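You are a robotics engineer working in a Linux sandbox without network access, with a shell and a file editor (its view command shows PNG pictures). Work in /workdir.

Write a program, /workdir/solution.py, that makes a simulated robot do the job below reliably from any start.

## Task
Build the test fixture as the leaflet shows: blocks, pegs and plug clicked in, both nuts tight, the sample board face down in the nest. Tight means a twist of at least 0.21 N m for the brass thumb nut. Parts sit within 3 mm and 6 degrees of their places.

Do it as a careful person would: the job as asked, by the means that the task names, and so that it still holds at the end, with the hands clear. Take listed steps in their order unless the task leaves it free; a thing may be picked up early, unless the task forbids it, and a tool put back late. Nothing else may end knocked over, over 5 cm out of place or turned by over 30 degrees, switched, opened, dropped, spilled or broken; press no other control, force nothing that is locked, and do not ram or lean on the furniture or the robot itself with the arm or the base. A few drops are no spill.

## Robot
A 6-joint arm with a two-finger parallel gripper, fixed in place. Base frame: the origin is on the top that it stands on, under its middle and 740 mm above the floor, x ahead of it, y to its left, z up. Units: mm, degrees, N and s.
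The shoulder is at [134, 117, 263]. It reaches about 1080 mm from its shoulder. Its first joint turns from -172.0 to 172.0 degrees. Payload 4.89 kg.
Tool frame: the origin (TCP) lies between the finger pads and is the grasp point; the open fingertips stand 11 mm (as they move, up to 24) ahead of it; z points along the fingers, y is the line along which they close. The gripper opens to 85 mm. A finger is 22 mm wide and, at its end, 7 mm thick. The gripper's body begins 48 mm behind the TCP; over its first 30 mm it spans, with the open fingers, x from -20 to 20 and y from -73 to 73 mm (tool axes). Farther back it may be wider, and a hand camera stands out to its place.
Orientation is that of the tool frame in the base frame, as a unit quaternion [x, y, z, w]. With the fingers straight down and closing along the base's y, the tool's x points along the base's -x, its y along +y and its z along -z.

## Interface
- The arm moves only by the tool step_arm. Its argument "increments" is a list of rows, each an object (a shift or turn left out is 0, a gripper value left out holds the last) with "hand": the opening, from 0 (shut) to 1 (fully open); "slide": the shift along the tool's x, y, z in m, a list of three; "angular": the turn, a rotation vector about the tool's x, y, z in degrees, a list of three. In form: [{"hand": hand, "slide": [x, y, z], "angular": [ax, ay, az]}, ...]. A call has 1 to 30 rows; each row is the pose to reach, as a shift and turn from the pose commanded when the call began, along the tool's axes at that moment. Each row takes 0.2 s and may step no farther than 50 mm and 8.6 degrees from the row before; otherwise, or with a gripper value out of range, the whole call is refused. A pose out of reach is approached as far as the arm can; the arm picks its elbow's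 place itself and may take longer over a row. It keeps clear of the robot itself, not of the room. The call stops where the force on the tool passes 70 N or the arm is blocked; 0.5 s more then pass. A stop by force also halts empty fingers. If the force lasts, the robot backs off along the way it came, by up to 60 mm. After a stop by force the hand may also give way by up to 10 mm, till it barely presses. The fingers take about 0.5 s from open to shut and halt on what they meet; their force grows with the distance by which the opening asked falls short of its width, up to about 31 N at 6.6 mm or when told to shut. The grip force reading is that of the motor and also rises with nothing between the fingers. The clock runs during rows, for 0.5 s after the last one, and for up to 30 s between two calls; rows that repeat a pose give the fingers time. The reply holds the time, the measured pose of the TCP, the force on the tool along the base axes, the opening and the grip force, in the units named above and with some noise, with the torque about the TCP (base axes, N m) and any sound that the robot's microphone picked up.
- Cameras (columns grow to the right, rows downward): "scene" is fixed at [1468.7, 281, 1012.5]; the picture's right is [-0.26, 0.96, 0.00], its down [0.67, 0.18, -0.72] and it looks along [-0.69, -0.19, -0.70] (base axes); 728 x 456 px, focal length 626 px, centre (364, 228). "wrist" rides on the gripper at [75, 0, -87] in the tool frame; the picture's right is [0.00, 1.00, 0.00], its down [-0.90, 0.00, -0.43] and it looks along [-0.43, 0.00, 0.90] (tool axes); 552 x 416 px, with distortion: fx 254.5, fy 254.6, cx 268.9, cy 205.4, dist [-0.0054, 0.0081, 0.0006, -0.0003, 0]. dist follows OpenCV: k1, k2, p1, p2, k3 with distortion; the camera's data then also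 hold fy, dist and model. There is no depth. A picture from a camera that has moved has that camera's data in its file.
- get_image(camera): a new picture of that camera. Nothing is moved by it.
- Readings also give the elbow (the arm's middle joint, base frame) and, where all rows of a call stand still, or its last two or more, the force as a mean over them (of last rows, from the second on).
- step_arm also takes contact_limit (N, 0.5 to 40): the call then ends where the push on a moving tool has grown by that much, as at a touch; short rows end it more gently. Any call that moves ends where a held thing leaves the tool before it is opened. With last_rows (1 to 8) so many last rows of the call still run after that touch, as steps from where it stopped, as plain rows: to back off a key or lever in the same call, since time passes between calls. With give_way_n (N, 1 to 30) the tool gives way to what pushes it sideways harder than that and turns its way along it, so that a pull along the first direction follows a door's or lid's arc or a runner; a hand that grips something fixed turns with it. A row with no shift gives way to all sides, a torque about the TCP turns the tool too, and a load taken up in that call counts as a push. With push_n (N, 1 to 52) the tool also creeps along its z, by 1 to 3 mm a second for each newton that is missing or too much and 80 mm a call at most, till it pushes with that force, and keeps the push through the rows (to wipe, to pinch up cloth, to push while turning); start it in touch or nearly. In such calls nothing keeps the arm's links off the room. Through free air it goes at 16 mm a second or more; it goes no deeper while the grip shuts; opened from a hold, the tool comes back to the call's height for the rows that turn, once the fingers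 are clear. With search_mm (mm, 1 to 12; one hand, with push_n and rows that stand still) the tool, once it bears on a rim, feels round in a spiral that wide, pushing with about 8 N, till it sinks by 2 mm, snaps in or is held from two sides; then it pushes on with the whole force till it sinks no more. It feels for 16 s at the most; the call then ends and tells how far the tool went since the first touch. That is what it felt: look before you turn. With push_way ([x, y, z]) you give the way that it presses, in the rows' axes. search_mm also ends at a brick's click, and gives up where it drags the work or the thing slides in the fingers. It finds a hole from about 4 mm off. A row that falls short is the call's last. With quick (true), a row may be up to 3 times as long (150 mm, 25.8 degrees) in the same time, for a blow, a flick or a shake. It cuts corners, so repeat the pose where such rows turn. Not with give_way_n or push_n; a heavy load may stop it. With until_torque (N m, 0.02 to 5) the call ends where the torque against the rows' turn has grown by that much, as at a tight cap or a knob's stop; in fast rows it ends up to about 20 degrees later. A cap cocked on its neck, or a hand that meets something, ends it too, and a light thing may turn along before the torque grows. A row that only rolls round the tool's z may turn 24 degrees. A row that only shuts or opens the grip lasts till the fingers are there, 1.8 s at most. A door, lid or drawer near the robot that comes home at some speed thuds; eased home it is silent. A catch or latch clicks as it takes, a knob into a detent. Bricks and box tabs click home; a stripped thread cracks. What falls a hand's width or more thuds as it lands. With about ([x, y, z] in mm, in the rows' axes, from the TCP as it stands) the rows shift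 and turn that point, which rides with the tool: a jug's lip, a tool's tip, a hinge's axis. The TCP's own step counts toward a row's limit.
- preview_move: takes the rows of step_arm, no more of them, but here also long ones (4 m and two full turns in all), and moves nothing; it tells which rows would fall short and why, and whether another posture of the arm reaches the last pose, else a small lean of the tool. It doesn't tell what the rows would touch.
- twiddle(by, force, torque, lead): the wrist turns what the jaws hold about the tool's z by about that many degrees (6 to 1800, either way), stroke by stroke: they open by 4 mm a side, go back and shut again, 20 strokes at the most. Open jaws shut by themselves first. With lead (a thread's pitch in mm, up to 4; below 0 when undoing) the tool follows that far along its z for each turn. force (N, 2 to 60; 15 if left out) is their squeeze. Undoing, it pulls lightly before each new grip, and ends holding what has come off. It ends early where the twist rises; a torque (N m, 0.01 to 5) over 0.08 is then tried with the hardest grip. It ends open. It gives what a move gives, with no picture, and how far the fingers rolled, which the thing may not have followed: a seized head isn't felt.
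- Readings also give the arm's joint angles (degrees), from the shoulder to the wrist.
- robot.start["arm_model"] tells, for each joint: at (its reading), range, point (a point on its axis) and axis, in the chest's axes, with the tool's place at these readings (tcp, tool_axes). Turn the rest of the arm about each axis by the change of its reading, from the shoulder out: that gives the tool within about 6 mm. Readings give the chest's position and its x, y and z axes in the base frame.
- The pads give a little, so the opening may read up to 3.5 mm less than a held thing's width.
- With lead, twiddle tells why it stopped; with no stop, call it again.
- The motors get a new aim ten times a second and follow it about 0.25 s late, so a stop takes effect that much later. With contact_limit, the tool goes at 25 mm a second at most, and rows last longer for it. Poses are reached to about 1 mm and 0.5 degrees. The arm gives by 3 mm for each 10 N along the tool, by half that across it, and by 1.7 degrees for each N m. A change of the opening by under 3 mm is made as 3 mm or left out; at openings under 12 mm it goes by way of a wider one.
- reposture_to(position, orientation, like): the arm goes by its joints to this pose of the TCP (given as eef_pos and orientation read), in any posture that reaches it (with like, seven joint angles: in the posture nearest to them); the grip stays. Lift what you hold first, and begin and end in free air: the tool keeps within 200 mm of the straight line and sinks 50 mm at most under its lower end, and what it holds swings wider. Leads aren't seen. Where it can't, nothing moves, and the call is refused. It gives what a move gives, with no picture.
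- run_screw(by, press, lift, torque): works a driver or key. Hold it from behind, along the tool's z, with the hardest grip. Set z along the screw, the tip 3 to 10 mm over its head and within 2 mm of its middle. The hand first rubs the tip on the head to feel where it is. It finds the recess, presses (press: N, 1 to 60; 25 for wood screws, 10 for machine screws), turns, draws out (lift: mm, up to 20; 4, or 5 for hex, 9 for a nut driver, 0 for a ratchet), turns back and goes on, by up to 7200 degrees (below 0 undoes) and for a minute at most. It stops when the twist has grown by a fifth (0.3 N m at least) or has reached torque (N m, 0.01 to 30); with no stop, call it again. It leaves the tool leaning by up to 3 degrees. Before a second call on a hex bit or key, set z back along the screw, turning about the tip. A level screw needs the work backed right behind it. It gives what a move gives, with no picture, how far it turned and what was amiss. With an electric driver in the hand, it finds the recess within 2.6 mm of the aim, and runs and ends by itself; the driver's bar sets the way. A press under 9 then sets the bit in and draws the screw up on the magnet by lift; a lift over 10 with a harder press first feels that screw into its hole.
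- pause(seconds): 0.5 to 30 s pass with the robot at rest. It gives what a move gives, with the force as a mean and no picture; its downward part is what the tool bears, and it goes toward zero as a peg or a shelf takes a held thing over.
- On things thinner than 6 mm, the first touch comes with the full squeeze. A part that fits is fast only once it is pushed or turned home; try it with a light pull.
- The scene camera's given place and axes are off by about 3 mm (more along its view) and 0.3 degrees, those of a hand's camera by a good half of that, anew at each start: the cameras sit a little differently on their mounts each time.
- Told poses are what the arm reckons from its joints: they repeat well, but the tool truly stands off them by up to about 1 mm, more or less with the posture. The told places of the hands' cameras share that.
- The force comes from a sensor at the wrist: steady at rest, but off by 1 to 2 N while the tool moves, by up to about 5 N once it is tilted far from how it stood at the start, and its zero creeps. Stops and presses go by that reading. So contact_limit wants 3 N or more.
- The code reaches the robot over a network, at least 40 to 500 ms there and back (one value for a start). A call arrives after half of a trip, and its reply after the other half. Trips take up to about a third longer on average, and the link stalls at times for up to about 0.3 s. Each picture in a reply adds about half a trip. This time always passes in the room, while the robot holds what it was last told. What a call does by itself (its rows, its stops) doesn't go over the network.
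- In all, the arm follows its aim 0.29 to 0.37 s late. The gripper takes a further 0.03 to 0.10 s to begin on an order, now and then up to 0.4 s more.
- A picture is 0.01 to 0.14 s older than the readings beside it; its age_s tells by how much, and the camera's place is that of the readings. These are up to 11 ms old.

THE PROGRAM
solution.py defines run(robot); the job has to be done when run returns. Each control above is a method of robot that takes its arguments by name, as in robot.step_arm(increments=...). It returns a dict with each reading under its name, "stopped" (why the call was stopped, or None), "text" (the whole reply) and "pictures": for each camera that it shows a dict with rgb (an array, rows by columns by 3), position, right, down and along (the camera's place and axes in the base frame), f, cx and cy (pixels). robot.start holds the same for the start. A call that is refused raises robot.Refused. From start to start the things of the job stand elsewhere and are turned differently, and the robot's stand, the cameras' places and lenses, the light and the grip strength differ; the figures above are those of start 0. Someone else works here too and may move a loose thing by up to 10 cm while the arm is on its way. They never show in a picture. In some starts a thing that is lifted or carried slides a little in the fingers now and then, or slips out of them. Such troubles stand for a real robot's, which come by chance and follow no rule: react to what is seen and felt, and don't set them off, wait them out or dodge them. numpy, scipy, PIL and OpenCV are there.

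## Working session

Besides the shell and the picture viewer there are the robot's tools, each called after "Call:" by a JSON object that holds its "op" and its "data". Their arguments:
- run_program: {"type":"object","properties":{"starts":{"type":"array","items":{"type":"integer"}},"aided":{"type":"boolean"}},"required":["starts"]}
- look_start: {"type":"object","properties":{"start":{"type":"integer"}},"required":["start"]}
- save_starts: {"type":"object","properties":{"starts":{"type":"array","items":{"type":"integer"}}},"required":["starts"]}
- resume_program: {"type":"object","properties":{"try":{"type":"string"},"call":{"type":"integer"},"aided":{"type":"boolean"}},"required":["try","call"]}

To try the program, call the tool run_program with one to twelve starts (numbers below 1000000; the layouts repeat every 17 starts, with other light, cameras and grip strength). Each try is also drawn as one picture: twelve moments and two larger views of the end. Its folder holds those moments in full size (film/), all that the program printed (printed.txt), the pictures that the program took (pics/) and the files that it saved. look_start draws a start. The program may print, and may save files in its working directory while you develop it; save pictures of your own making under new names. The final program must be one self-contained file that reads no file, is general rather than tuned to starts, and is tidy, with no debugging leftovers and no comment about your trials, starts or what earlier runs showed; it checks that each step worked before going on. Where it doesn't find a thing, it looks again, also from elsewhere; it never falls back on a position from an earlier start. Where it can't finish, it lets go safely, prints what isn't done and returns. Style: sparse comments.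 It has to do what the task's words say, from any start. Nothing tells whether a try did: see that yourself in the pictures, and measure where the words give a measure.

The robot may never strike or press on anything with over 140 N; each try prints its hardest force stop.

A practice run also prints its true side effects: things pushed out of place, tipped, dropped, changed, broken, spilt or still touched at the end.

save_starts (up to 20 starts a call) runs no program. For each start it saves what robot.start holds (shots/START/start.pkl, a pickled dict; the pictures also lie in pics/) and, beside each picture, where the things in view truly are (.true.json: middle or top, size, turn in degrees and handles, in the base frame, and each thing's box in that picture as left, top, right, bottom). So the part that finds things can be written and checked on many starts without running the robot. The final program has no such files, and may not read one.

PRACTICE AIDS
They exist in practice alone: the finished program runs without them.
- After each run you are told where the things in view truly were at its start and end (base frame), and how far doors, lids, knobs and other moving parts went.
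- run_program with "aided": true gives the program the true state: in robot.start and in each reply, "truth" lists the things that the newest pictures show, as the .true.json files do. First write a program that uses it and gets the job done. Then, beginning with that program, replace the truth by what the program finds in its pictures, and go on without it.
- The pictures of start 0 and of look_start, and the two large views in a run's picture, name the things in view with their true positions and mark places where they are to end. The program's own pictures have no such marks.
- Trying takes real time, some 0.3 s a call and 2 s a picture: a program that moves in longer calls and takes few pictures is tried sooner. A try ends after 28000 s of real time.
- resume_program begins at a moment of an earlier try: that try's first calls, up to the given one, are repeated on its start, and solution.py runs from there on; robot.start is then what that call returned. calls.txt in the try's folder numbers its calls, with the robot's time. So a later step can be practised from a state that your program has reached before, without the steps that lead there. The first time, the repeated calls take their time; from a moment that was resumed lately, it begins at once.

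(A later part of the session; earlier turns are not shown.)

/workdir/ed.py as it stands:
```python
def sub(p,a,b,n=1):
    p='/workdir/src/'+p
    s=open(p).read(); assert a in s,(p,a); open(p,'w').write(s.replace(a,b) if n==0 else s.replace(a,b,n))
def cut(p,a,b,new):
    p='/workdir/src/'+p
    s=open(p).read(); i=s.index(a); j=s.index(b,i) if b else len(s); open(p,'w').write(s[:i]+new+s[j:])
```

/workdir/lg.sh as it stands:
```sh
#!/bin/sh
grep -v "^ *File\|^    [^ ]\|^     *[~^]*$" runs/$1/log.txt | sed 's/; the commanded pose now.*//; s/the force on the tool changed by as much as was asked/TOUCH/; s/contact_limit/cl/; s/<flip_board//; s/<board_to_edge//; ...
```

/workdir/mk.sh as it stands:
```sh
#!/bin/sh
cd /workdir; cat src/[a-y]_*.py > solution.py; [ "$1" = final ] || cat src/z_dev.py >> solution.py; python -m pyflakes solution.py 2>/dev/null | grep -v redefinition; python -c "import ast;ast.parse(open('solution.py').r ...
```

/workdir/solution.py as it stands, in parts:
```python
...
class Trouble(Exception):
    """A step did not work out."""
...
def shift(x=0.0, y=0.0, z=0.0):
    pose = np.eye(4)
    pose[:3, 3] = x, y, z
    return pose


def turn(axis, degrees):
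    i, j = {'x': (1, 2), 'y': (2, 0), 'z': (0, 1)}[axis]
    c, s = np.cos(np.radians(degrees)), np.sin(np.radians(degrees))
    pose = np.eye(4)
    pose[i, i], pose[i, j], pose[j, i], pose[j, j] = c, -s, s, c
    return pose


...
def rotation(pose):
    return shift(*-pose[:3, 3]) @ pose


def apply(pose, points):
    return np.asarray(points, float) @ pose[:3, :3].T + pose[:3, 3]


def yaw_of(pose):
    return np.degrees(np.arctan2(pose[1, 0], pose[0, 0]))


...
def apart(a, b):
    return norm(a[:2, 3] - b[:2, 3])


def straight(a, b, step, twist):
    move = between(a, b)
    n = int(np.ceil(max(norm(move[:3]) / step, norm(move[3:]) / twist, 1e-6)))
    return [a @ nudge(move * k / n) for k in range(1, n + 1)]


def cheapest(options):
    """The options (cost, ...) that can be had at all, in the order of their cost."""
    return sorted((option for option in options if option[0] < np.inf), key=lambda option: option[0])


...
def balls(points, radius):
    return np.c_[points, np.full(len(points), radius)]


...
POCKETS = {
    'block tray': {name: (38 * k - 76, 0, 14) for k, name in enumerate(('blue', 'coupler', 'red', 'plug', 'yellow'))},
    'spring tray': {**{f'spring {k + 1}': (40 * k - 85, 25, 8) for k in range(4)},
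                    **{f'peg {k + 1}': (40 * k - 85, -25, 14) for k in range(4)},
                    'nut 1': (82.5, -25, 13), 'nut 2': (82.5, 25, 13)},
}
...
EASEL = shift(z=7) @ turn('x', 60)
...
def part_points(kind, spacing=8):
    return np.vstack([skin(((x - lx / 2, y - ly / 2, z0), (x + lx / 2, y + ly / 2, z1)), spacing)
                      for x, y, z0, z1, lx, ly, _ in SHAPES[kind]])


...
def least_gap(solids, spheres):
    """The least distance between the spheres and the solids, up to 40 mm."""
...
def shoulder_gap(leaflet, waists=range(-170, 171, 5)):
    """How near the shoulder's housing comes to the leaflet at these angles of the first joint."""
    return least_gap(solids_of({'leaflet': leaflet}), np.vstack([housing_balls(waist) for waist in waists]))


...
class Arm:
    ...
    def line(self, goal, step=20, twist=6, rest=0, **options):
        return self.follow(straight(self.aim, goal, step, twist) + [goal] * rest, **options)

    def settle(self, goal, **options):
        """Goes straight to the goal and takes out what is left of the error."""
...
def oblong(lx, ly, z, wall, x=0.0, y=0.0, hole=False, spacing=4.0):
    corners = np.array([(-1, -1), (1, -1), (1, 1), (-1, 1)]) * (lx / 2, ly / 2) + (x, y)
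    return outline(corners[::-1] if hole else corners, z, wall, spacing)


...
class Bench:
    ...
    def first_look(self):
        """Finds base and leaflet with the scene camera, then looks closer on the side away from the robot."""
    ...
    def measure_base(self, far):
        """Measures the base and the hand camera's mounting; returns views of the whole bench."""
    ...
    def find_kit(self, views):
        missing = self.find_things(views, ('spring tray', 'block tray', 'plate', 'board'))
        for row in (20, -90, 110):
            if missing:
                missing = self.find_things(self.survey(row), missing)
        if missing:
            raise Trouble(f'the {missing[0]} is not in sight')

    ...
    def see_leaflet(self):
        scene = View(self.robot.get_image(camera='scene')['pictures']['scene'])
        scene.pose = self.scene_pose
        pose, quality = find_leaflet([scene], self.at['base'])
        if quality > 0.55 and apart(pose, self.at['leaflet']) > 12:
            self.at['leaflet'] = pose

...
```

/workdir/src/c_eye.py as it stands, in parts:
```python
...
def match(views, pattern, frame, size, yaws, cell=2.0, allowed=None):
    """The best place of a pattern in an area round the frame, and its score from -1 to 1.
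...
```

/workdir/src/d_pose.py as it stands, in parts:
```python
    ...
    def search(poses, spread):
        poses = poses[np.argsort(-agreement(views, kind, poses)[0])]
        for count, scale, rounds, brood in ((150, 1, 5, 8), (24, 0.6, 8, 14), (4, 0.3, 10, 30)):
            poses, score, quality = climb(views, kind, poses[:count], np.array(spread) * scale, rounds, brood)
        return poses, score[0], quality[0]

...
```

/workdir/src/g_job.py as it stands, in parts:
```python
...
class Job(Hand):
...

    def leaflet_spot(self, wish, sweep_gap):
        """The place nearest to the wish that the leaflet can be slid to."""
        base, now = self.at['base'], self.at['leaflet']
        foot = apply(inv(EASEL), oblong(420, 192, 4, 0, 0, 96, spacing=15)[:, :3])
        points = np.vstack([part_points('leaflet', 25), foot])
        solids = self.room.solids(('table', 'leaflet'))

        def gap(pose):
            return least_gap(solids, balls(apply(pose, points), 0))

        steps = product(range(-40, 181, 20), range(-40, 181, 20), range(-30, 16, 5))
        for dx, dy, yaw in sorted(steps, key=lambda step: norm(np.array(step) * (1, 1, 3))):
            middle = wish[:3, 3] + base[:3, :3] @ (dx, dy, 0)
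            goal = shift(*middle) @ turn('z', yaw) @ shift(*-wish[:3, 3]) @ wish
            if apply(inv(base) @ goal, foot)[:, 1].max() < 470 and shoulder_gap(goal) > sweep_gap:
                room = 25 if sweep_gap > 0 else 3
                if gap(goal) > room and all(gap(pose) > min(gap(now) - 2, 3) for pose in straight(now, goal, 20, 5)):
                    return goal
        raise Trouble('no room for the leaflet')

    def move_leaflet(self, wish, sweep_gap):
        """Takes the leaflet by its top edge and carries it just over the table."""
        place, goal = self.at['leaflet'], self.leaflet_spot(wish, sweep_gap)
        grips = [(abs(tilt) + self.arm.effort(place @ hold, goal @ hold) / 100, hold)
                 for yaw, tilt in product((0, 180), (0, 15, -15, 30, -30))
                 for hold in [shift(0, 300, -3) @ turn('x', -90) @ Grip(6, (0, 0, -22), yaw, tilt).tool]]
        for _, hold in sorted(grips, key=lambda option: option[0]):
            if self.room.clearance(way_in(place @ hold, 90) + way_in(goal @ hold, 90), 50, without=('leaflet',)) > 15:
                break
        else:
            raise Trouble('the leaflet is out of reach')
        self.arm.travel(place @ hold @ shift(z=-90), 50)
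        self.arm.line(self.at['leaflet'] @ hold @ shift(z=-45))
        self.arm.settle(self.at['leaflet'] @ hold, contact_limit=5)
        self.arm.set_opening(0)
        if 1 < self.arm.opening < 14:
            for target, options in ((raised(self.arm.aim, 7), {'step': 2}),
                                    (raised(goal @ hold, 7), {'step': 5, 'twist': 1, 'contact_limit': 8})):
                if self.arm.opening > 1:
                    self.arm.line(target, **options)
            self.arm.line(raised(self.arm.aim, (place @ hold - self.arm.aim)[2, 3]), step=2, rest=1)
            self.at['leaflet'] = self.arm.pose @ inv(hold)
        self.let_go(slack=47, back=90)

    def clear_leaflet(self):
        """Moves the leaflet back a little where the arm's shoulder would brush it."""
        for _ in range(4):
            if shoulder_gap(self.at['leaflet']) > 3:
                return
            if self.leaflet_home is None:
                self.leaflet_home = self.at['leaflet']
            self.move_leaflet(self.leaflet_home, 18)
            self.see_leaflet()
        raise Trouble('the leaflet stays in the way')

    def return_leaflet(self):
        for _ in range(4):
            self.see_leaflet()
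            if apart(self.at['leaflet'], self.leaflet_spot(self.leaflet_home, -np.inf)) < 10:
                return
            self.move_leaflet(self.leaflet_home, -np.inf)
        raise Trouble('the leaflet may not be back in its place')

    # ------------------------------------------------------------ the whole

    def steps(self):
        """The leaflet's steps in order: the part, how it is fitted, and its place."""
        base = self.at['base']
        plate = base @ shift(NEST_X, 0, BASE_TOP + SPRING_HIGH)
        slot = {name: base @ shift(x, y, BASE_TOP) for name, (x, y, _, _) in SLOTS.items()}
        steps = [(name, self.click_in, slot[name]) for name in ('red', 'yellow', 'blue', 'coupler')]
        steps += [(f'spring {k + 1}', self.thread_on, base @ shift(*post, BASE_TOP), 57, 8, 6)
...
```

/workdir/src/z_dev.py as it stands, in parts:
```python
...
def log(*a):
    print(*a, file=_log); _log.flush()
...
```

View /workdir/v/a.png

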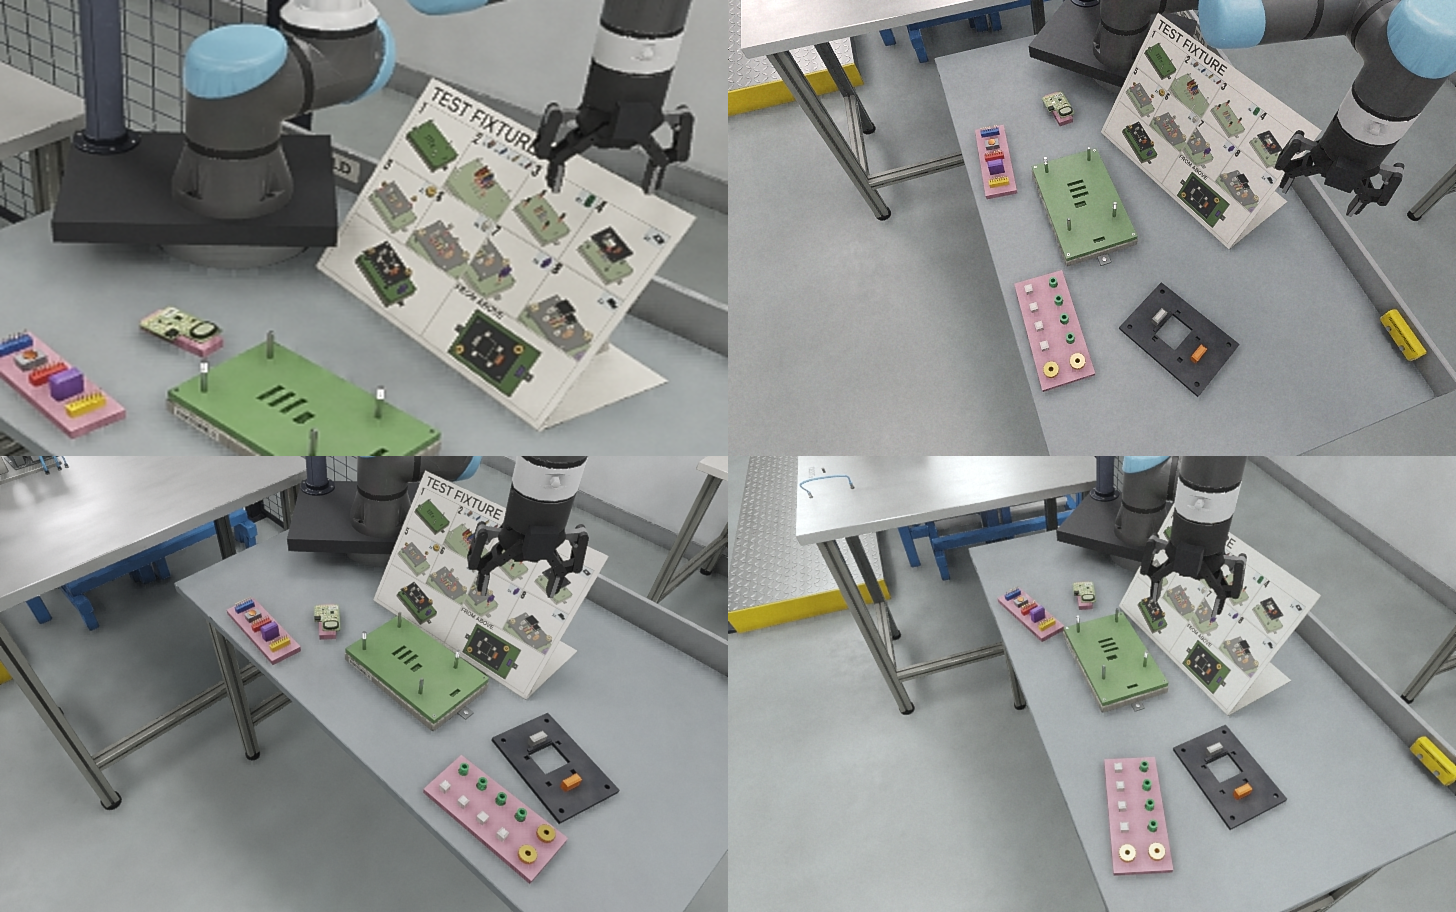

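```bash
cd /workdir && ./lg.sh 034_start107 200 | grep -i "leaflet" | cut -c1-190 | sed 's/<return_leaflet<leave//; s/<clear_leaflet//'
```

```text
      fit fit_flat<find_leaflet<first_look [1.02 1.94 0.53] 0.92
      fit fit_flat<find_leaflet<first_look [0.77 1.97 0.54] 0.85
3 t17 travel<move_leaflet 23  [173.1,328.1,342.0] F [-0.5,-0.9,1.0] tq [0.12,0.01,0.09] o 50.0 g 0.0 
4 t18 move_leaflet 3  [187.7,309.0,304.3] F [-0.8,-1.4,0.8] tq [0.14,-0.02,0.11] o 50.0 g 0.0 
5 t21 settle<move_leaflet 5 {'cl': 5} [201.5,288.8,266.8] F [-1.0,-1.3,0.4] tq [0.12,-0.07,0.14] o 50.0 g 0.0 
6 t22 so<move_leaflet 1  [201.5,288.8,267.7] F [-0.2,-0.9,1.4] tq [0.25,-0.13,0.22] o 2.7 g 32.4 
7 t24 move_leaflet 4  [202.2,288.9,272.7] F [-1.2,-1.3,-2.1] tq [0.23,0.06,0.14] o 2.7 g 32.4 
8 t30 move_leaflet 26 {'cl': 8} [273.8,396.1,273.9] F [-1.1,-1.8,-2.1] tq [0.36,-0.04,0.11] o 2.7 g 32.5 
9 t32 move_leaflet 5  [273.2,396.0,267.8] F [-1.4,0.2,3.2] tq [0.02,0.08,-0.09] o 2.7 g 32.5 
10 t33 so<let_go<move_leaflet 1  [273.3,395.7,266.7] F [-1.0,-1.2,0.9] tq [0.19,-0.09,0.11] o 49.6 g 0.1 
11 t35 back_off<let_go<move_leaflet 6  [263.3,444.7,342.7] F [-1.3,-1.8,0.7] tq [0.22,-0.14,0.09] o 49.6 g 0.0 
12 PIC 002_clear_leaflet_ 
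      fit fit_flat<find_leaflet<see_leaflet [0.55 0.58 0.72] 0.99
354 PIC 052_return_leaflet_ 
      fit fit_flat<find_leaflet<see_leaflet<return_leaflet<l [3.45 1.72 0.64] 0.98
355 t849 travel<move_leaflet 27  [242.5,428.2,346.1] F [-1.2,-1.2,0.2] tq [0.12,-0.12,0.13] o 50.0 g 0.1 
356 t850 move_leaflet 3  [256.4,410.4,307.0] F [-1.8,-1.0,1.2] tq [0.15,-0.17,0.16] o 49.6 g 0.0 
357 t853 settle<move_leaflet 5 {'cl': 5} [270.3,393.5,268.1] F [-1.0,-0.9,0.8] tq [0.1,-0.08,0.11] o 49.6 g 0.0 
358 t854 settle<move_leaflet 2  [268.2,392.7,268.1] F [-1.6,-1.6,0.9] tq [0.21,-0.13,0.16] o 50.0 g 0.0 
359 t855 so<move_leaflet 1  [268.2,392.5,268.4] F [-1.6,-1.0,1.7] tq [0.27,-0.04,0.09] o 2.7 g 33.1 
360 t857 move_leaflet 4  [268.2,392.4,275.2] F [-1.1,-1.4,-1.5] tq [0.33,0.04,0.12] o 2.7 g 32.3 
361 t859 move_leaflet 10 {'cl': 8} [243.6,368.4,275.3] F [-2.7,-0.9,0.9] tq [0.15,-0.21,0.07] o 2.7 g 32.8 stopped in row 10: TOUCH
362 t861 move_leaflet 5  [243.7,368.5,275.2] F [-3.3,-5.4,19.3] tq [0.0,-0.27,-0.12] o 3.1 g 32.4 
363 t862 so<let_go<move_leaflet<return_leaflet<l 1  [243.6,368.6,275.1] F [-1.3,-1.5,0.3] tq [0.14,-0.15,0.17] o 50.4 g 0.0 
364 t864 back_off<let_go<move_leaflet<return_leaflet<leav 6  [209.6,398.1,345.3] F [-1.1,-1.4,1.2] tq [0.18,-0.06,0.12] o 50.4 g 0.1 
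365 PIC 053_return_leaflet_ 
      fit fit_flat<find_leaflet<see_leaflet<return_leaflet<l [ 1.07 -1.21 -0.71] 1.00
```

```bash
cd /workdir && python - <<'E'
from ed import *
cut('g_job.py','    def leaflet_spot','    def move_leaflet','''    def leaflet_spot(self):
        """The nearest place to its own that the leaflet can be carried to and where the shoulder passes it."""
        base, now, home = self.at['base'], self.at['leaflet'], self.leaflet_home
        foot = apply(inv(EASEL), oblong(420, 192, 4, 0, 0, 96, spacing=15)[:, :3])
        points = np.vstack([part_points('leaflet', 25), foot])
        solids = self.room.solids(('table', 'leaflet'))

        def gap(pose):
            return least_gap(solids, balls(apply(pose, points), 0))

        steps = product(range(-40, 181, 20), range(-40, 181, 20), range(-30, 16, 5))
        for dx, dy, yaw in sorted(steps, key=lambda step: norm(np.array(step) * (1, 1, 3))):
            middle = home[:3, 3] + base[:3, :3] @ (dx, dy, 0)
            goal = shift(*middle) @ turn('z', yaw) @ rotation(home)
            if (apply(inv(base) @ goal, foot)[:, 1].max() < 470 and shoulder_gap(goal) > 18 and gap(goal) > 25
                    and all(gap(pose) > min(gap(now) - 2, 3) for pose in straight(now, goal, 20, 5))):
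                return goal
        raise Trouble('no room for the leaflet')

''')
sub('g_job.py','def move_leaflet(self, wish, sweep_gap):','def move_leaflet(self, goal):')
sub('g_job.py',"place, goal = self.at['leaflet'], self.leaflet_spot(wish, sweep_gap)","place = self.at['leaflet']")
sub('g_job.py',"        for _, hold in sorted(grips, key=lambda option: option[0]):","        for _, hold in cheapest(grips):")
sub('g_job.py',"""        self.arm.line(self.at['leaflet'] @ hold @ shift(z=-45))
        self.arm.settle(self.at['leaflet'] @ hold, contact_limit=5)""","""        self.arm.line(place @ hold @ shift(z=-45))
        self.arm.settle(place @ hold, contact_limit=5)""")
sub('g_job.py',"[2, 3]), step=2, rest=1)","[2, 3]), step=2, rest=1, contact_limit=8)")
sub('g_job.py',"self.move_leaflet(self.leaflet_home, 18)","self.move_leaflet(self.leaflet_spot())")
cut('g_job.py','    def return_leaflet','    # ------------------------------------------------------------ the whole','''    def return_leaflet(self):
        for _ in range(4):
            self.see_leaflet()
            if apart(self.at['leaflet'], self.leaflet_home) < 20:
                return
            self.move_leaflet(self.leaflet_home)
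        raise Trouble('the leaflet may not be back in its place')

''')
E
./mk.sh; cat >> solution.py <<'E'
def _build(self):
    far = self.first_look()
    self.clear_leaflet()
    self.find_kit(self.measure_base(far))
    log('HOME', self.leaflet_home is not None and apply(self.leaflet_home, (0, 150, -3)), self.leaflet_home is not None and yaw_of(self.leaflet_home))
    print('home', self.leaflet_home is not None and apply(self.leaflet_home, (0, 150, -3)).round(), self.leaflet_home is not None and round(yaw_of(self.leaflet_home)))
    self.done = [*POCKETS['block tray'], *POCKETS['spring tray'], 'plate', 'board']
Job.build = _build
E
sed -n '/def move_leaflet/,/def clear_leaflet/p' solution.py
```

```text
    def move_leaflet(self, goal):
        """Takes the leaflet by its top edge and carries it just over the table."""
        place = self.at['leaflet']
        grips = [(abs(tilt) + self.arm.effort(place @ hold, goal @ hold) / 100, hold)
                 for yaw, tilt in product((0, 180), (0, 15, -15, 30, -30))
                 for hold in [shift(0, 300, -3) @ turn('x', -90) @ Grip(6, (0, 0, -22), yaw, tilt).tool]]
        for _, hold in cheapest(grips):
            if self.room.clearance(way_in(place @ hold, 90) + way_in(goal @ hold, 90), 50, without=('leaflet',)) > 15:
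                break
        else:
            raise Trouble('the leaflet is out of reach')
        self.arm.travel(place @ hold @ shift(z=-90), 50)
        self.arm.line(place @ hold @ shift(z=-45))
        self.arm.settle(place @ hold, contact_limit=5)
        self.arm.set_opening(0)
        if 1 < self.arm.opening < 14:
            for target, options in ((raised(self.arm.aim, 7), {'step': 2}),
                                    (raised(goal @ hold, 7), {'step': 5, 'twist': 1, 'contact_limit': 8})):
                if self.arm.opening > 1:
                    self.arm.line(target, **options)
            self.arm.line(raised(self.arm.aim, (place @ hold - self.arm.aim)[2, 3]), step=2, rest=1, contact_limit=8)
            self.at['leaflet'] = self.arm.pose @ inv(hold)
        self.let_go(slack=47, back=90)

    def clear_leaflet(self):
```

Call:
{"op": "run_program", "data": {"starts": [203,107,114,115,116,106,108,111], "aided": true}}

```text
start 203: the program ran to its end; ended at 100 s after 36 calls; force stops 0; side effects: none; picture: runs/036_start203/film.png
truly, at the start (base frame, mm): nest plate middle [668.0, 325.0, 16.0], turned 61.0 degrees; green spring middle [666.0, 113.0, 19.0], turned 46.0 degrees; green spring middle [694.0, 141.0, 19.0], turned 46.0 degrees; green spring middle [722.0, 170.0, 19.0], turned 46.0 degrees; green spring middle [749.0, 199.0, 19.0], turned 46.0 degrees; sample board middle [278.0, -53.0, 19.0], turned -39.0 degrees; red probe block middle [390.0, -195.0, 23.0], turned 39.0 degrees; yellow probe block middle [449.0, -148.0, 23.0], turned 39.0 degrees; blue probe block middle [331.0, -243.0, 23.0], turned 39.0 degrees; coil coupler middle [360.0, -219.0, 19.0], turned 39.0 degrees; brass thumb nut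 middle [818.0, 199.0, 21.0], turned 46.0 degrees; brass thumb nut middle [782.0, 233.0, 21.0], turned 46.0 degrees; white guide peg middle [703.0, 78.0, 18.0], turned 46.0 degrees; white guide peg middle [730.0, 107.0, 18.0], turned 46.0 degrees; white guide peg middle [758.0, 136.0, 18.0], turned 46.0 degrees; white guide peg middle [785.0, 165.0, 18.0], turned 46.0 degrees
truly, at the end (base frame, mm): nest plate middle [668.0, 325.0, 16.0], turned 61.0 degrees; green spring middle [666.0, 113.0, 19.0], turned 46.0 degrees; green spring middle [694.0, 141.0, 19.0], turned 46.0 degrees; green spring middle [722.0, 170.0, 19.0], turned 46.0 degrees; green spring middle [749.0, 199.0, 19.0], turned 46.0 degrees; sample board middle [278.0, -53.0, 19.0], turned -39.0 degrees; red probe block middle [390.0, -195.0, 23.0], turned 39.0 degrees; yellow probe block middle [449.0, -148.0, 23.0], turned 39.0 degrees; blue probe block middle [331.0, -243.0, 23.0], turned 39.0 degrees; coil coupler middle [360.0, -219.0, 19.0], turned 39.0 degrees; brass thumb nut middle [818.0, 199.0, 21.0], turned 46.0 degrees; brass thumb nut middle [782.0, 233.0, 21.0], turned 46.0 degrees; white guide peg middle [703.0, 78.0, 18.0], turned 46.0 degrees; white guide peg middle [730.0, 107.0, 18.0], turned 46.0 degrees; white guide peg middle [758.0, 136.0, 18.0], turned 46.0 degrees; white guide peg middle [785.0, 165.0, 18.0], turned 46.0 degrees
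home [267. 275. 135.] 32
The fixture is built.

start 107: the program ran to its end; ended at 105 s after 38 calls; force stops 0; side effects: none; picture: runs/036_start107/film.png
truly, at the start (base frame, mm): nest plate middle [654.0, 379.0, 16.0], turned 73.0 degrees; green spring middle [662.0, 114.0, 19.0], turned 43.0 degrees; green spring middle [691.0, 141.0, 19.0], turned 43.0 degrees; green spring middle [720.0, 169.0, 19.0], turned 43.0 degrees; green spring middle [749.0, 196.0, 19.0], turned 43.0 degrees; sample board middle [227.0, -99.0, 19.0], turned -40.0 degrees; red probe block middle [437.0, -157.0, 23.0], turned 39.0 degrees; yellow probe block middle [496.0, -109.0, 23.0], turned 39.0 degrees; blue probe block middle [378.0, -205.0, 23.0], turned 39.0 degrees; coil coupler middle [407.0, -181.0, 19.0], turned 39.0 degrees; brass thumb nut middle [818.0, 191.0, 21.0], turned 43.0 degrees; brass thumb nut middle [784.0, 228.0, 21.0], turned 43.0 degrees; white guide peg middle [696.0, 77.0, 18.0], turned 43.0 degrees; white guide peg middle [725.0, 105.0, 18.0], turned 43.0 degrees; white guide peg middle [754.0, 132.0, 18.0], turned 43.0 degrees; white guide peg middle [783.0, 159.0, 18.0], turned 43.0 degrees
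truly, at the end (base frame, mm): nest plate middle [654.0, 379.0, 16.0], turned 73.0 degrees; green spring middle [662.0, 114.0, 19.0], turned 43.0 degrees; green spring middle [691.0, 141.0, 19.0], turned 43.0 degrees; green spring middle [720.0, 169.0, 19.0], turned 43.0 degrees; green spring middle [749.0, 196.0, 19.0], turned 43.0 degrees; sample board middle [227.0, -99.0, 19.0], turned -40.0 degrees; red probe block middle [437.0, -157.0, 23.0], turned 39.0 degrees; yellow probe block middle [496.0, -109.0, 23.0], turned 39.0 degrees; blue probe block middle [378.0, -205.0, 23.0], turned 39.0 degrees; coil coupler middle [407.0, -181.0, 19.0], turned 39.0 degrees; brass thumb nut middle [818.0, 191.0, 21.0], turned 43.0 degrees; brass thumb nut middle [784.0, 228.0, 21.0], turned 43.0 degrees; white guide peg middle [696.0, 77.0, 18.0], turned 43.0 degrees; white guide peg middle [725.0, 105.0, 18.0], turned 43.0 degrees; white guide peg middle [754.0, 132.0, 18.0], turned 43.0 degrees; white guide peg middle [783.0, 159.0, 18.0], turned 43.0 degrees
home [267. 250. 135.] 65
The fixture is built.

start 114: the program ran to its end; ended at 104 s after 36 calls; force stops 0; side effects: none; picture: runs/036_start114/film.png
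truly, at the start (base frame, mm): nest plate middle [651.0, 398.0, 16.0], turned 50.0 degrees; green spring middle [711.0, 247.0, 19.0], turned 27.0 degrees; green spring middle [746.0, 265.0, 19.0], turned 27.0 degrees; green spring middle [782.0, 283.0, 19.0], turned 27.0 degrees; green spring middle [818.0, 301.0, 19.0], turned 27.0 degrees; sample board middle [271.0, -79.0, 19.0], turned -61.0 degrees; red probe block middle [393.0, -177.0, 23.0], turned 64.0 degrees; yellow probe block middle [427.0, -109.0, 23.0], turned 64.0 degrees; blue probe block middle [359.0, -245.0, 23.0], turned 64.0 degrees; coil coupler middle [376.0, -211.0, 19.0], turned 64.0 degrees; brass thumb nut middle [882.0, 277.0, 21.0], turned 27.0 degrees; brass thumb nut middle [860.0, 322.0, 21.0], turned 27.0 degrees; white guide peg middle [733.0, 202.0, 18.0], turned 27.0 degrees; white guide peg middle [769.0, 220.0, 18.0], turned 27.0 degrees; white guide peg middle [805.0, 238.0, 18.0], turned 27.0 degrees; white guide peg middle [840.0, 256.0, 18.0], turned 27.0 degrees
truly, at the end (base frame, mm): nest plate middle [651.0, 398.0, 16.0], turned 50.0 degrees; green spring middle [711.0, 247.0, 19.0], turned 27.0 degrees; green spring middle [746.0, 265.0, 19.0], turned 27.0 degrees; green spring middle [782.0, 283.0, 19.0], turned 27.0 degrees; green spring middle [818.0, 301.0, 19.0], turned 27.0 degrees; sample board middle [271.0, -79.0, 19.0], turned -61.0 degrees; red probe block middle [393.0, -177.0, 23.0], turned 64.0 degrees; yellow probe block middle [427.0, -109.0, 23.0], turned 64.0 degrees; blue probe block middle [359.0, -245.0, 23.0], turned 64.0 degrees; coil coupler middle [376.0, -211.0, 19.0], turned 64.0 degrees; brass thumb nut middle [882.0, 277.0, 21.0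], turned 27.0 degrees; brass thumb nut middle [860.0, 322.0, 21.0], turned 27.0 degrees; white guide peg middle [733.0, 202.0, 18.0], turned 27.0 degrees; white guide peg middle [769.0, 220.0, 18.0], turned 27.0 degrees; white guide peg middle [805.0, 238.0, 18.0], turned 27.0 degrees; white guide peg middle [840.0, 256.0, 18.0], turned 27.0 degrees
home [326. 240. 135.] 55
The fixture is built.

start 115: the program ran to its end; ended at 108 s after 35 calls; force stops 0; side effects: none; picture: runs/036_start115/film.png
truly, at the start (base frame, mm): nest plate middle [674.0, 328.0, 16.0], turned 30.0 degrees; green spring middle [703.0, 166.0, 19.0], turned 47.0 degrees; green spring middle [730.0, 195.0, 19.0], turned 47.0 degrees; green spring middle [758.0, 224.0, 19.0], turned 47.0 degrees; green spring middle [785.0, 254.0, 19.0], turned 47.0 degrees; sample board middle [323.0, -110.0, 19.0], turned -83.0 degrees; red probe block middle [357.0, -249.0, 23.0], turned 40.0 degrees; yellow probe block middle [416.0, -200.0, 23.0], turned 40.0 degrees; blue probe block middle [299.0, -298.0, 23.0], turned 40.0 degrees; coil coupler middle [328.0, -273.0, 19.0], turned 40.0 degrees; brass thumb nut middle [854.0, 254.0, 21.0], turned 47.0 degrees; brass thumb nut middle [817.0, 288.0, 21.0], turned 47.0 degrees; white guide peg middle [740.0, 132.0, 18.0], turned 47.0 degrees; white guide peg middle [767.0, 161.0, 18.0], turned 47.0 degrees; white guide peg middle [794.0, 190.0, 18.0], turned 47.0 degrees; white guide peg middle [822.0, 219.0, 18.0], turned 47.0 degrees
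truly, at the end (base frame, mm): nest plate middle [674.0, 328.0, 16.0], turned 30.0 degrees; green spring middle [703.0, 166.0, 19.0], turned 47.0 degrees; green spring middle [730.0, 195.0, 19.0], turned 47.0 degrees; green spring middle [758.0, 224.0, 19.0], turned 47.0 degrees; green spring middle [785.0, 254.0, 19.0], turned 47.0 degrees; sample board middle [323.0, -110.0, 19.0], turned -83.0 degrees; red probe block middle [357.0, -249.0, 23.0], turned 40.0 degrees; yellow probe block middle [416.0, -200.0, 23.0], turned 40.0 degrees; blue probe block middle [299.0, -298.0, 23.0], turned 40.0 degrees; coil coupler middle [328.0, -273.0, 19.0], turned 40.0 degrees; brass thumb nut middle [854.0, 254.0, 21.0], turned 47.0 degrees; brass thumb nut middle [817.0, 288.0, 21.0], turned 47.0 degrees; white guide peg middle [740.0, 132.0, 18.0], turned 47.0 degrees; white guide peg middle [767.0, 161.0, 18.0], turned 47.0 degrees; white guide peg middle [794.0, 190.0, 18.0], turned 47.0 degrees; white guide peg middle [822.0, 219.0, 18.0], turned 47.0 degrees
home [325. 198. 135.] 48
The fixture is built.

start 116: the program ran to its end; ended at 104 s after 36 calls; force stops 0; side effects: none; picture: runs/036_start116/film.png
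truly, at the start (base frame, mm): nest plate middle [632.0, 394.0, 16.0], turned 60.0 degrees; green spring middle [650.0, 205.0, 19.0], turned 25.0 degrees; green spring middle [686.0, 222.0, 19.0], turned 25.0 degrees; green spring middle [723.0, 239.0, 19.0], turned 25.0 degrees; green spring middle [759.0, 256.0, 19.0], turned 25.0 degrees; sample board middle [251.0, -43.0, 19.0], turned -39.0 degrees; red probe block middle [331.0, -139.0, 23.0], turned 38.0 degrees; yellow probe block middle [391.0, -92.0, 23.0], turned 38.0 degrees; blue probe block middle [271.0, -186.0, 23.0], turned 38.0 degrees; coil coupler middle [301.0, -163.0, 19.0], turned 38.0 degrees; brass thumb nut middle [823.0, 231.0, 21.0], turned 25.0 degrees; brass thumb nut middle [801.0, 276.0, 21.0], turned 25.0 degrees; white guide peg middle [671.0, 160.0, 18.0], turned 25.0 degrees; white guide peg middle [707.0, 177.0, 18.0], turned 25.0 degrees; white guide peg middle [744.0, 194.0, 18.0], turned 25.0 degrees; white guide peg middle [780.0, 211.0, 18.0], turned 25.0 degrees
truly, at the end (base frame, mm): nest plate middle [632.0, 394.0, 16.0], turned 60.0 degrees; green spring middle [650.0, 205.0, 19.0], turned 25.0 degrees; green spring middle [686.0, 222.0, 19.0], turned 25.0 degrees; green spring middle [723.0, 239.0, 19.0], turned 25.0 degrees; green spring middle [759.0, 256.0, 19.0], turned 25.0 degrees; sample board middle [251.0, -43.0, 19.0], turned -39.0 degrees; red probe block middle [331.0, -139.0, 23.0], turned 38.0 degrees; yellow probe block middle [391.0, -92.0, 23.0], turned 38.0 degrees; blue probe block middle [271.0, -186.0, 23.0], turned 38.0 degrees; coil coupler middle [301.0, -163.0, 19.0], turned 38.0 degrees; brass thumb nut middle [823.0, 231.0, 21.0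], turned 25.0 degrees; brass thumb nut middle [801.0, 276.0, 21.0], turned 25.0 degrees; white guide peg middle [671.0, 160.0, 18.0], turned 25.0 degrees; white guide peg middle [707.0, 177.0, 18.0], turned 25.0 degrees; white guide peg middle [744.0, 194.0, 18.0], turned 25.0 degrees; white guide peg middle [780.0, 211.0, 18.0], turned 25.0 degrees
home [308. 255. 135.] 51
The fixture is built.

start 106: the program ran to its end; ended at 101 s after 35 calls; force stops 0; side effects: none; picture: runs/036_start106/film.png
truly, at the start (base frame, mm): nest plate middle [668.0, 387.0, 16.0], turned 20.0 degrees; green spring middle [734.0, 172.0, 19.0], turned 46.0 degrees; green spring middle [761.0, 201.0, 19.0], turned 46.0 degrees; green spring middle [789.0, 230.0, 19.0], turned 46.0 degrees; green spring middle [817.0, 259.0, 19.0], turned 46.0 degrees; sample board middle [253.0, -132.0, 19.0], turned -77.0 degrees; red probe block middle [353.0, -232.0, 23.0], turned 34.0 degrees; yellow probe block middle [416.0, -190.0, 23.0], turned 34.0 degrees; blue probe block middle [290.0, -275.0, 23.0], turned 34.0 degrees; coil coupler middle [322.0, -254.0, 19.0], turned 34.0 degrees; brass thumb nut middle [885.0, 258.0, 21.0], turned 46.0 degrees; brass thumb nut middle [849.0, 293.0, 21.0], turned 46.0 degrees; white guide peg middle [770.0, 137.0, 18.0], turned 46.0 degrees; white guide peg middle [798.0, 166.0, 18.0], turned 46.0 degrees; white guide peg middle [825.0, 195.0, 18.0], turned 46.0 degrees; white guide peg middle [853.0, 224.0, 18.0], turned 46.0 degrees
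truly, at the end (base frame, mm): nest plate middle [668.0, 387.0, 16.0], turned 20.0 degrees; green spring middle [734.0, 172.0, 19.0], turned 46.0 degrees; green spring middle [761.0, 201.0, 19.0], turned 46.0 degrees; green spring middle [789.0, 230.0, 19.0], turned 46.0 degrees; green spring middle [817.0, 259.0, 19.0], turned 46.0 degrees; sample board middle [253.0, -132.0, 19.0], turned -77.0 degrees; red probe block middle [353.0, -232.0, 23.0], turned 34.0 degrees; yellow probe block middle [416.0, -190.0, 23.0], turned 34.0 degrees; blue probe block middle [290.0, -275.0, 23.0], turned 34.0 degrees; coil coupler middle [322.0, -254.0, 19.0], turned 34.0 degrees; brass thumb nut middle [885.0, 258.0, 21.0], turned 46.0 degrees; brass thumb nut middle [849.0, 293.0, 21.0], turned 46.0 degrees; white guide peg middle [770.0, 137.0, 18.0], turned 46.0 degrees; white guide peg middle [798.0, 166.0, 18.0], turned 46.0 degrees; white guide peg middle [825.0, 195.0, 18.0], turned 46.0 degrees; white guide peg middle [853.0, 224.0, 18.0], turned 46.0 degrees
home [268. 257. 135.] 64
The fixture is built.

start 108: the program ran to its end; ended at 103 s after 35 calls; force stops 0; side effects: none; picture: runs/036_start108/film.png
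truly, at the start (base frame, mm): nest plate middle [681.0, 356.0, 16.0], turned 49.0 degrees; green spring middle [717.0, 222.0, 19.0], turned 46.0 degrees; green spring middle [745.0, 251.0, 19.0], turned 46.0 degrees; green spring middle [772.0, 280.0, 19.0], turned 46.0 degrees; green spring middle [800.0, 309.0, 19.0], turned 46.0 degrees; sample board middle [293.0, -42.0, 19.0], turned -57.0 degrees; red probe block middle [401.0, -138.0, 23.0], turned 34.0 degrees; yellow probe block middle [464.0, -96.0, 23.0], turned 34.0 degrees; blue probe block middle [339.0, -181.0, 23.0], turned 34.0 degrees; coil coupler middle [370.0, -159.0, 19.0], turned 34.0 degrees; brass thumb nut middle [868.0, 308.0, 21.0], turned 46.0 degrees; brass thumb nut middle [832.0, 343.0, 21.0], turned 46.0 degrees; white guide peg middle [753.0, 187.0, 18.0], turned 46.0 degrees; white guide peg middle [781.0, 216.0, 18.0], turned 46.0 degrees; white guide peg middle [808.0, 245.0, 18.0], turned 46.0 degrees; white guide peg middle [836.0, 274.0, 18.0], turned 46.0 degrees
truly, at the end (base frame, mm): nest plate middle [681.0, 356.0, 16.0], turned 49.0 degrees; green spring middle [717.0, 222.0, 19.0], turned 46.0 degrees; green spring middle [745.0, 251.0, 19.0], turned 46.0 degrees; green spring middle [772.0, 280.0, 19.0], turned 46.0 degrees; green spring middle [800.0, 309.0, 19.0], turned 46.0 degrees; sample board middle [293.0, -42.0, 19.0], turned -57.0 degrees; red probe block middle [401.0, -138.0, 23.0], turned 34.0 degrees; yellow probe block middle [464.0, -96.0, 23.0], turned 34.0 degrees; blue probe block middle [339.0, -181.0, 23.0], turned 34.0 degrees; coil coupler middle [370.0, -159.0, 19.0], turned 34.0 degrees; brass thumb nut middle [868.0, 308.0, 21.0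], turned 46.0 degrees; brass thumb nut middle [832.0, 343.0, 21.0], turned 46.0 degrees; white guide peg middle [753.0, 187.0, 18.0], turned 46.0 degrees; white guide peg middle [781.0, 216.0, 18.0], turned 46.0 degrees; white guide peg middle [808.0, 245.0, 18.0], turned 46.0 degrees; white guide peg middle [836.0, 274.0, 18.0], turned 46.0 degrees
home [296. 231. 135.] 55
The fixture is built.

start 111: the program ran to its end; ended at 110 s after 39 calls; force stops 0; side effects: none; picture: runs/036_start111/film.png
truly, at the start (base frame, mm): nest plate middle [622.0, 386.0, 16.0], turned 30.0 degrees; green spring middle [673.0, 225.0, 19.0], turned 40.0 degrees; green spring middle [703.0, 251.0, 19.0], turned 40.0 degrees; green spring middle [734.0, 276.0, 19.0], turned 40.0 degrees; green spring middle [765.0, 302.0, 19.0], turned 40.0 degrees; sample board middle [274.0, -43.0, 19.0], turned -21.0 degrees; red probe block middle [300.0, -223.0, 23.0], turned 66.0 degrees; yellow probe block middle [331.0, -154.0, 23.0], turned 66.0 degrees; blue probe block middle [269.0, -293.0, 23.0], turned 66.0 degrees; coil coupler middle [285.0, -258.0, 19.0], turned 66.0 degrees; brass thumb nut middle [833.0, 293.0, 21.0], turned 40.0 degrees; brass thumb nut middle [801.0, 332.0, 21.0], turned 40.0 degrees; white guide peg middle [705.0, 187.0, 18.0], turned 40.0 degrees; white guide peg middle [735.0, 212.0, 18.0], turned 40.0 degrees; white guide peg middle [766.0, 238.0, 18.0], turned 40.0 degrees; white guide peg middle [797.0, 263.0, 18.0], turned 40.0 degrees
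truly, at the end (base frame, mm): nest plate middle [622.0, 386.0, 16.0], turned 30.0 degrees; green spring middle [673.0, 225.0, 19.0], turned 40.0 degrees; green spring middle [703.0, 251.0, 19.0], turned 40.0 degrees; green spring middle [734.0, 276.0, 19.0], turned 40.0 degrees; green spring middle [765.0, 302.0, 19.0], turned 40.0 degrees; sample board middle [274.0, -43.0, 19.0], turned -21.0 degrees; red probe block middle [300.0, -223.0, 23.0], turned 66.0 degrees; yellow probe block middle [331.0, -154.0, 23.0], turned 66.0 degrees; blue probe block middle [269.0, -293.0, 23.0], turned 66.0 degrees; coil coupler middle [285.0, -258.0, 19.0], turned 66.0 degrees; brass thumb nut middle [833.0, 293.0, 21.0], turned 40.0 degrees; brass thumb nut middle [801.0, 332.0, 21.0], turned 40.0 degrees; white guide peg middle [705.0, 187.0, 18.0], turned 40.0 degrees; white guide peg middle [735.0, 212.0, 18.0], turned 40.0 degrees; white guide peg middle [766.0, 238.0, 18.0], turned 40.0 degrees; white guide peg middle [797.0, 263.0, 18.0], turned 40.0 degrees
home [301. 228. 135.] 54
The fixture is built.
```

```bash
cd /workdir && python - <<'E'
import glob,re,numpy as np,cv2
ims=[]
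for d in sorted(glob.glob('runs/036_*')):
    L=open(d+'/log.txt').read().split('\n')
    P=[(l.split()[2],eval(re.search(r'\[[-\d., ]+\]',l).group())) for l in L if re.match(r'\d+ t\d+ set_opening<(let_go<)?move_leaflet',l)]
    a=np.array(P[0][1])
    print(d[5:],' '.join('%s%.0f'%('|' if 'let_go' in w else '',np.linalg.norm(np.array(p)-a)) for w,p in P),[re.sub(r'\{.*\}','',l)[:130] for l in L if 'stopped' in l or 'TROUBLE' in l])
    sc=sorted(glob.glob(d+'/pics/*scene.png'))
    A,B=cv2.imread(sc[0]),cv2.imread(sc[-1])
    ims.append(cv2.resize((A*0.5+B*0.5).astype(np.uint8)[0:330,200:700],None,fx=.8,fy=.8))
cv2.imwrite('v/a.png',np.vstack([np.hstack(ims[:4]),np.hstack(ims[4:])]))
E
```

```text
036_start106 0 |122 123 |1 []
036_start107 0 |129 129 |1 []
036_start108 0 |115 114 |1 []
036_start111 0 |134 134 |1 []
036_start114 0 |106 106 |1 []
036_start115 0 |132 132 |1 []
036_start116 0 |96 96 |1 []
036_start203 0 |81 78 |1 []
```

View /workdir/v/a.png

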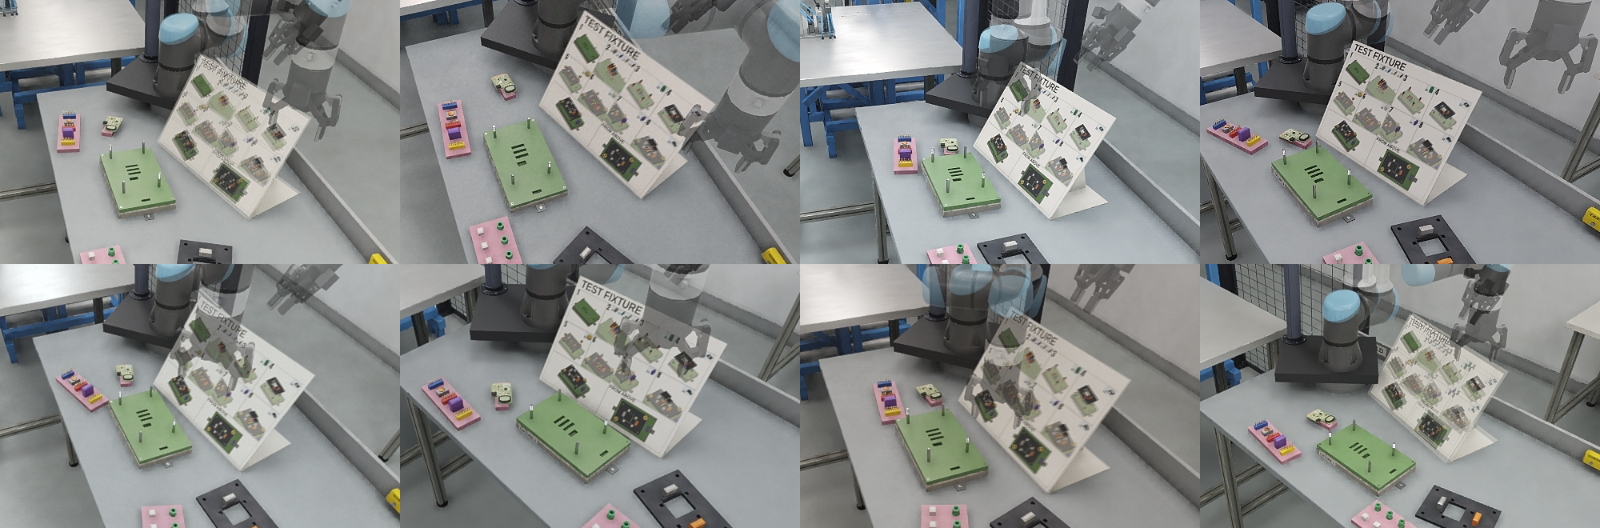

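```bash
cd /workdir && ./mk.sh final && cp solution.py final_037.py && grep -c "_Spy\|FORCED" solution.py; tail -5 solution.py
```

```text
0
        except Exception as trouble:
            print(f'Stopped: {trouble}.')
    parts = (*POCKETS['block tray'], *POCKETS['spring tray'], 'plate', 'board')
    missing = [name for name in parts if name not in job.done]
    print('Not fitted: ' + ', '.join(missing) if missing else 'The fixture is built.')
```

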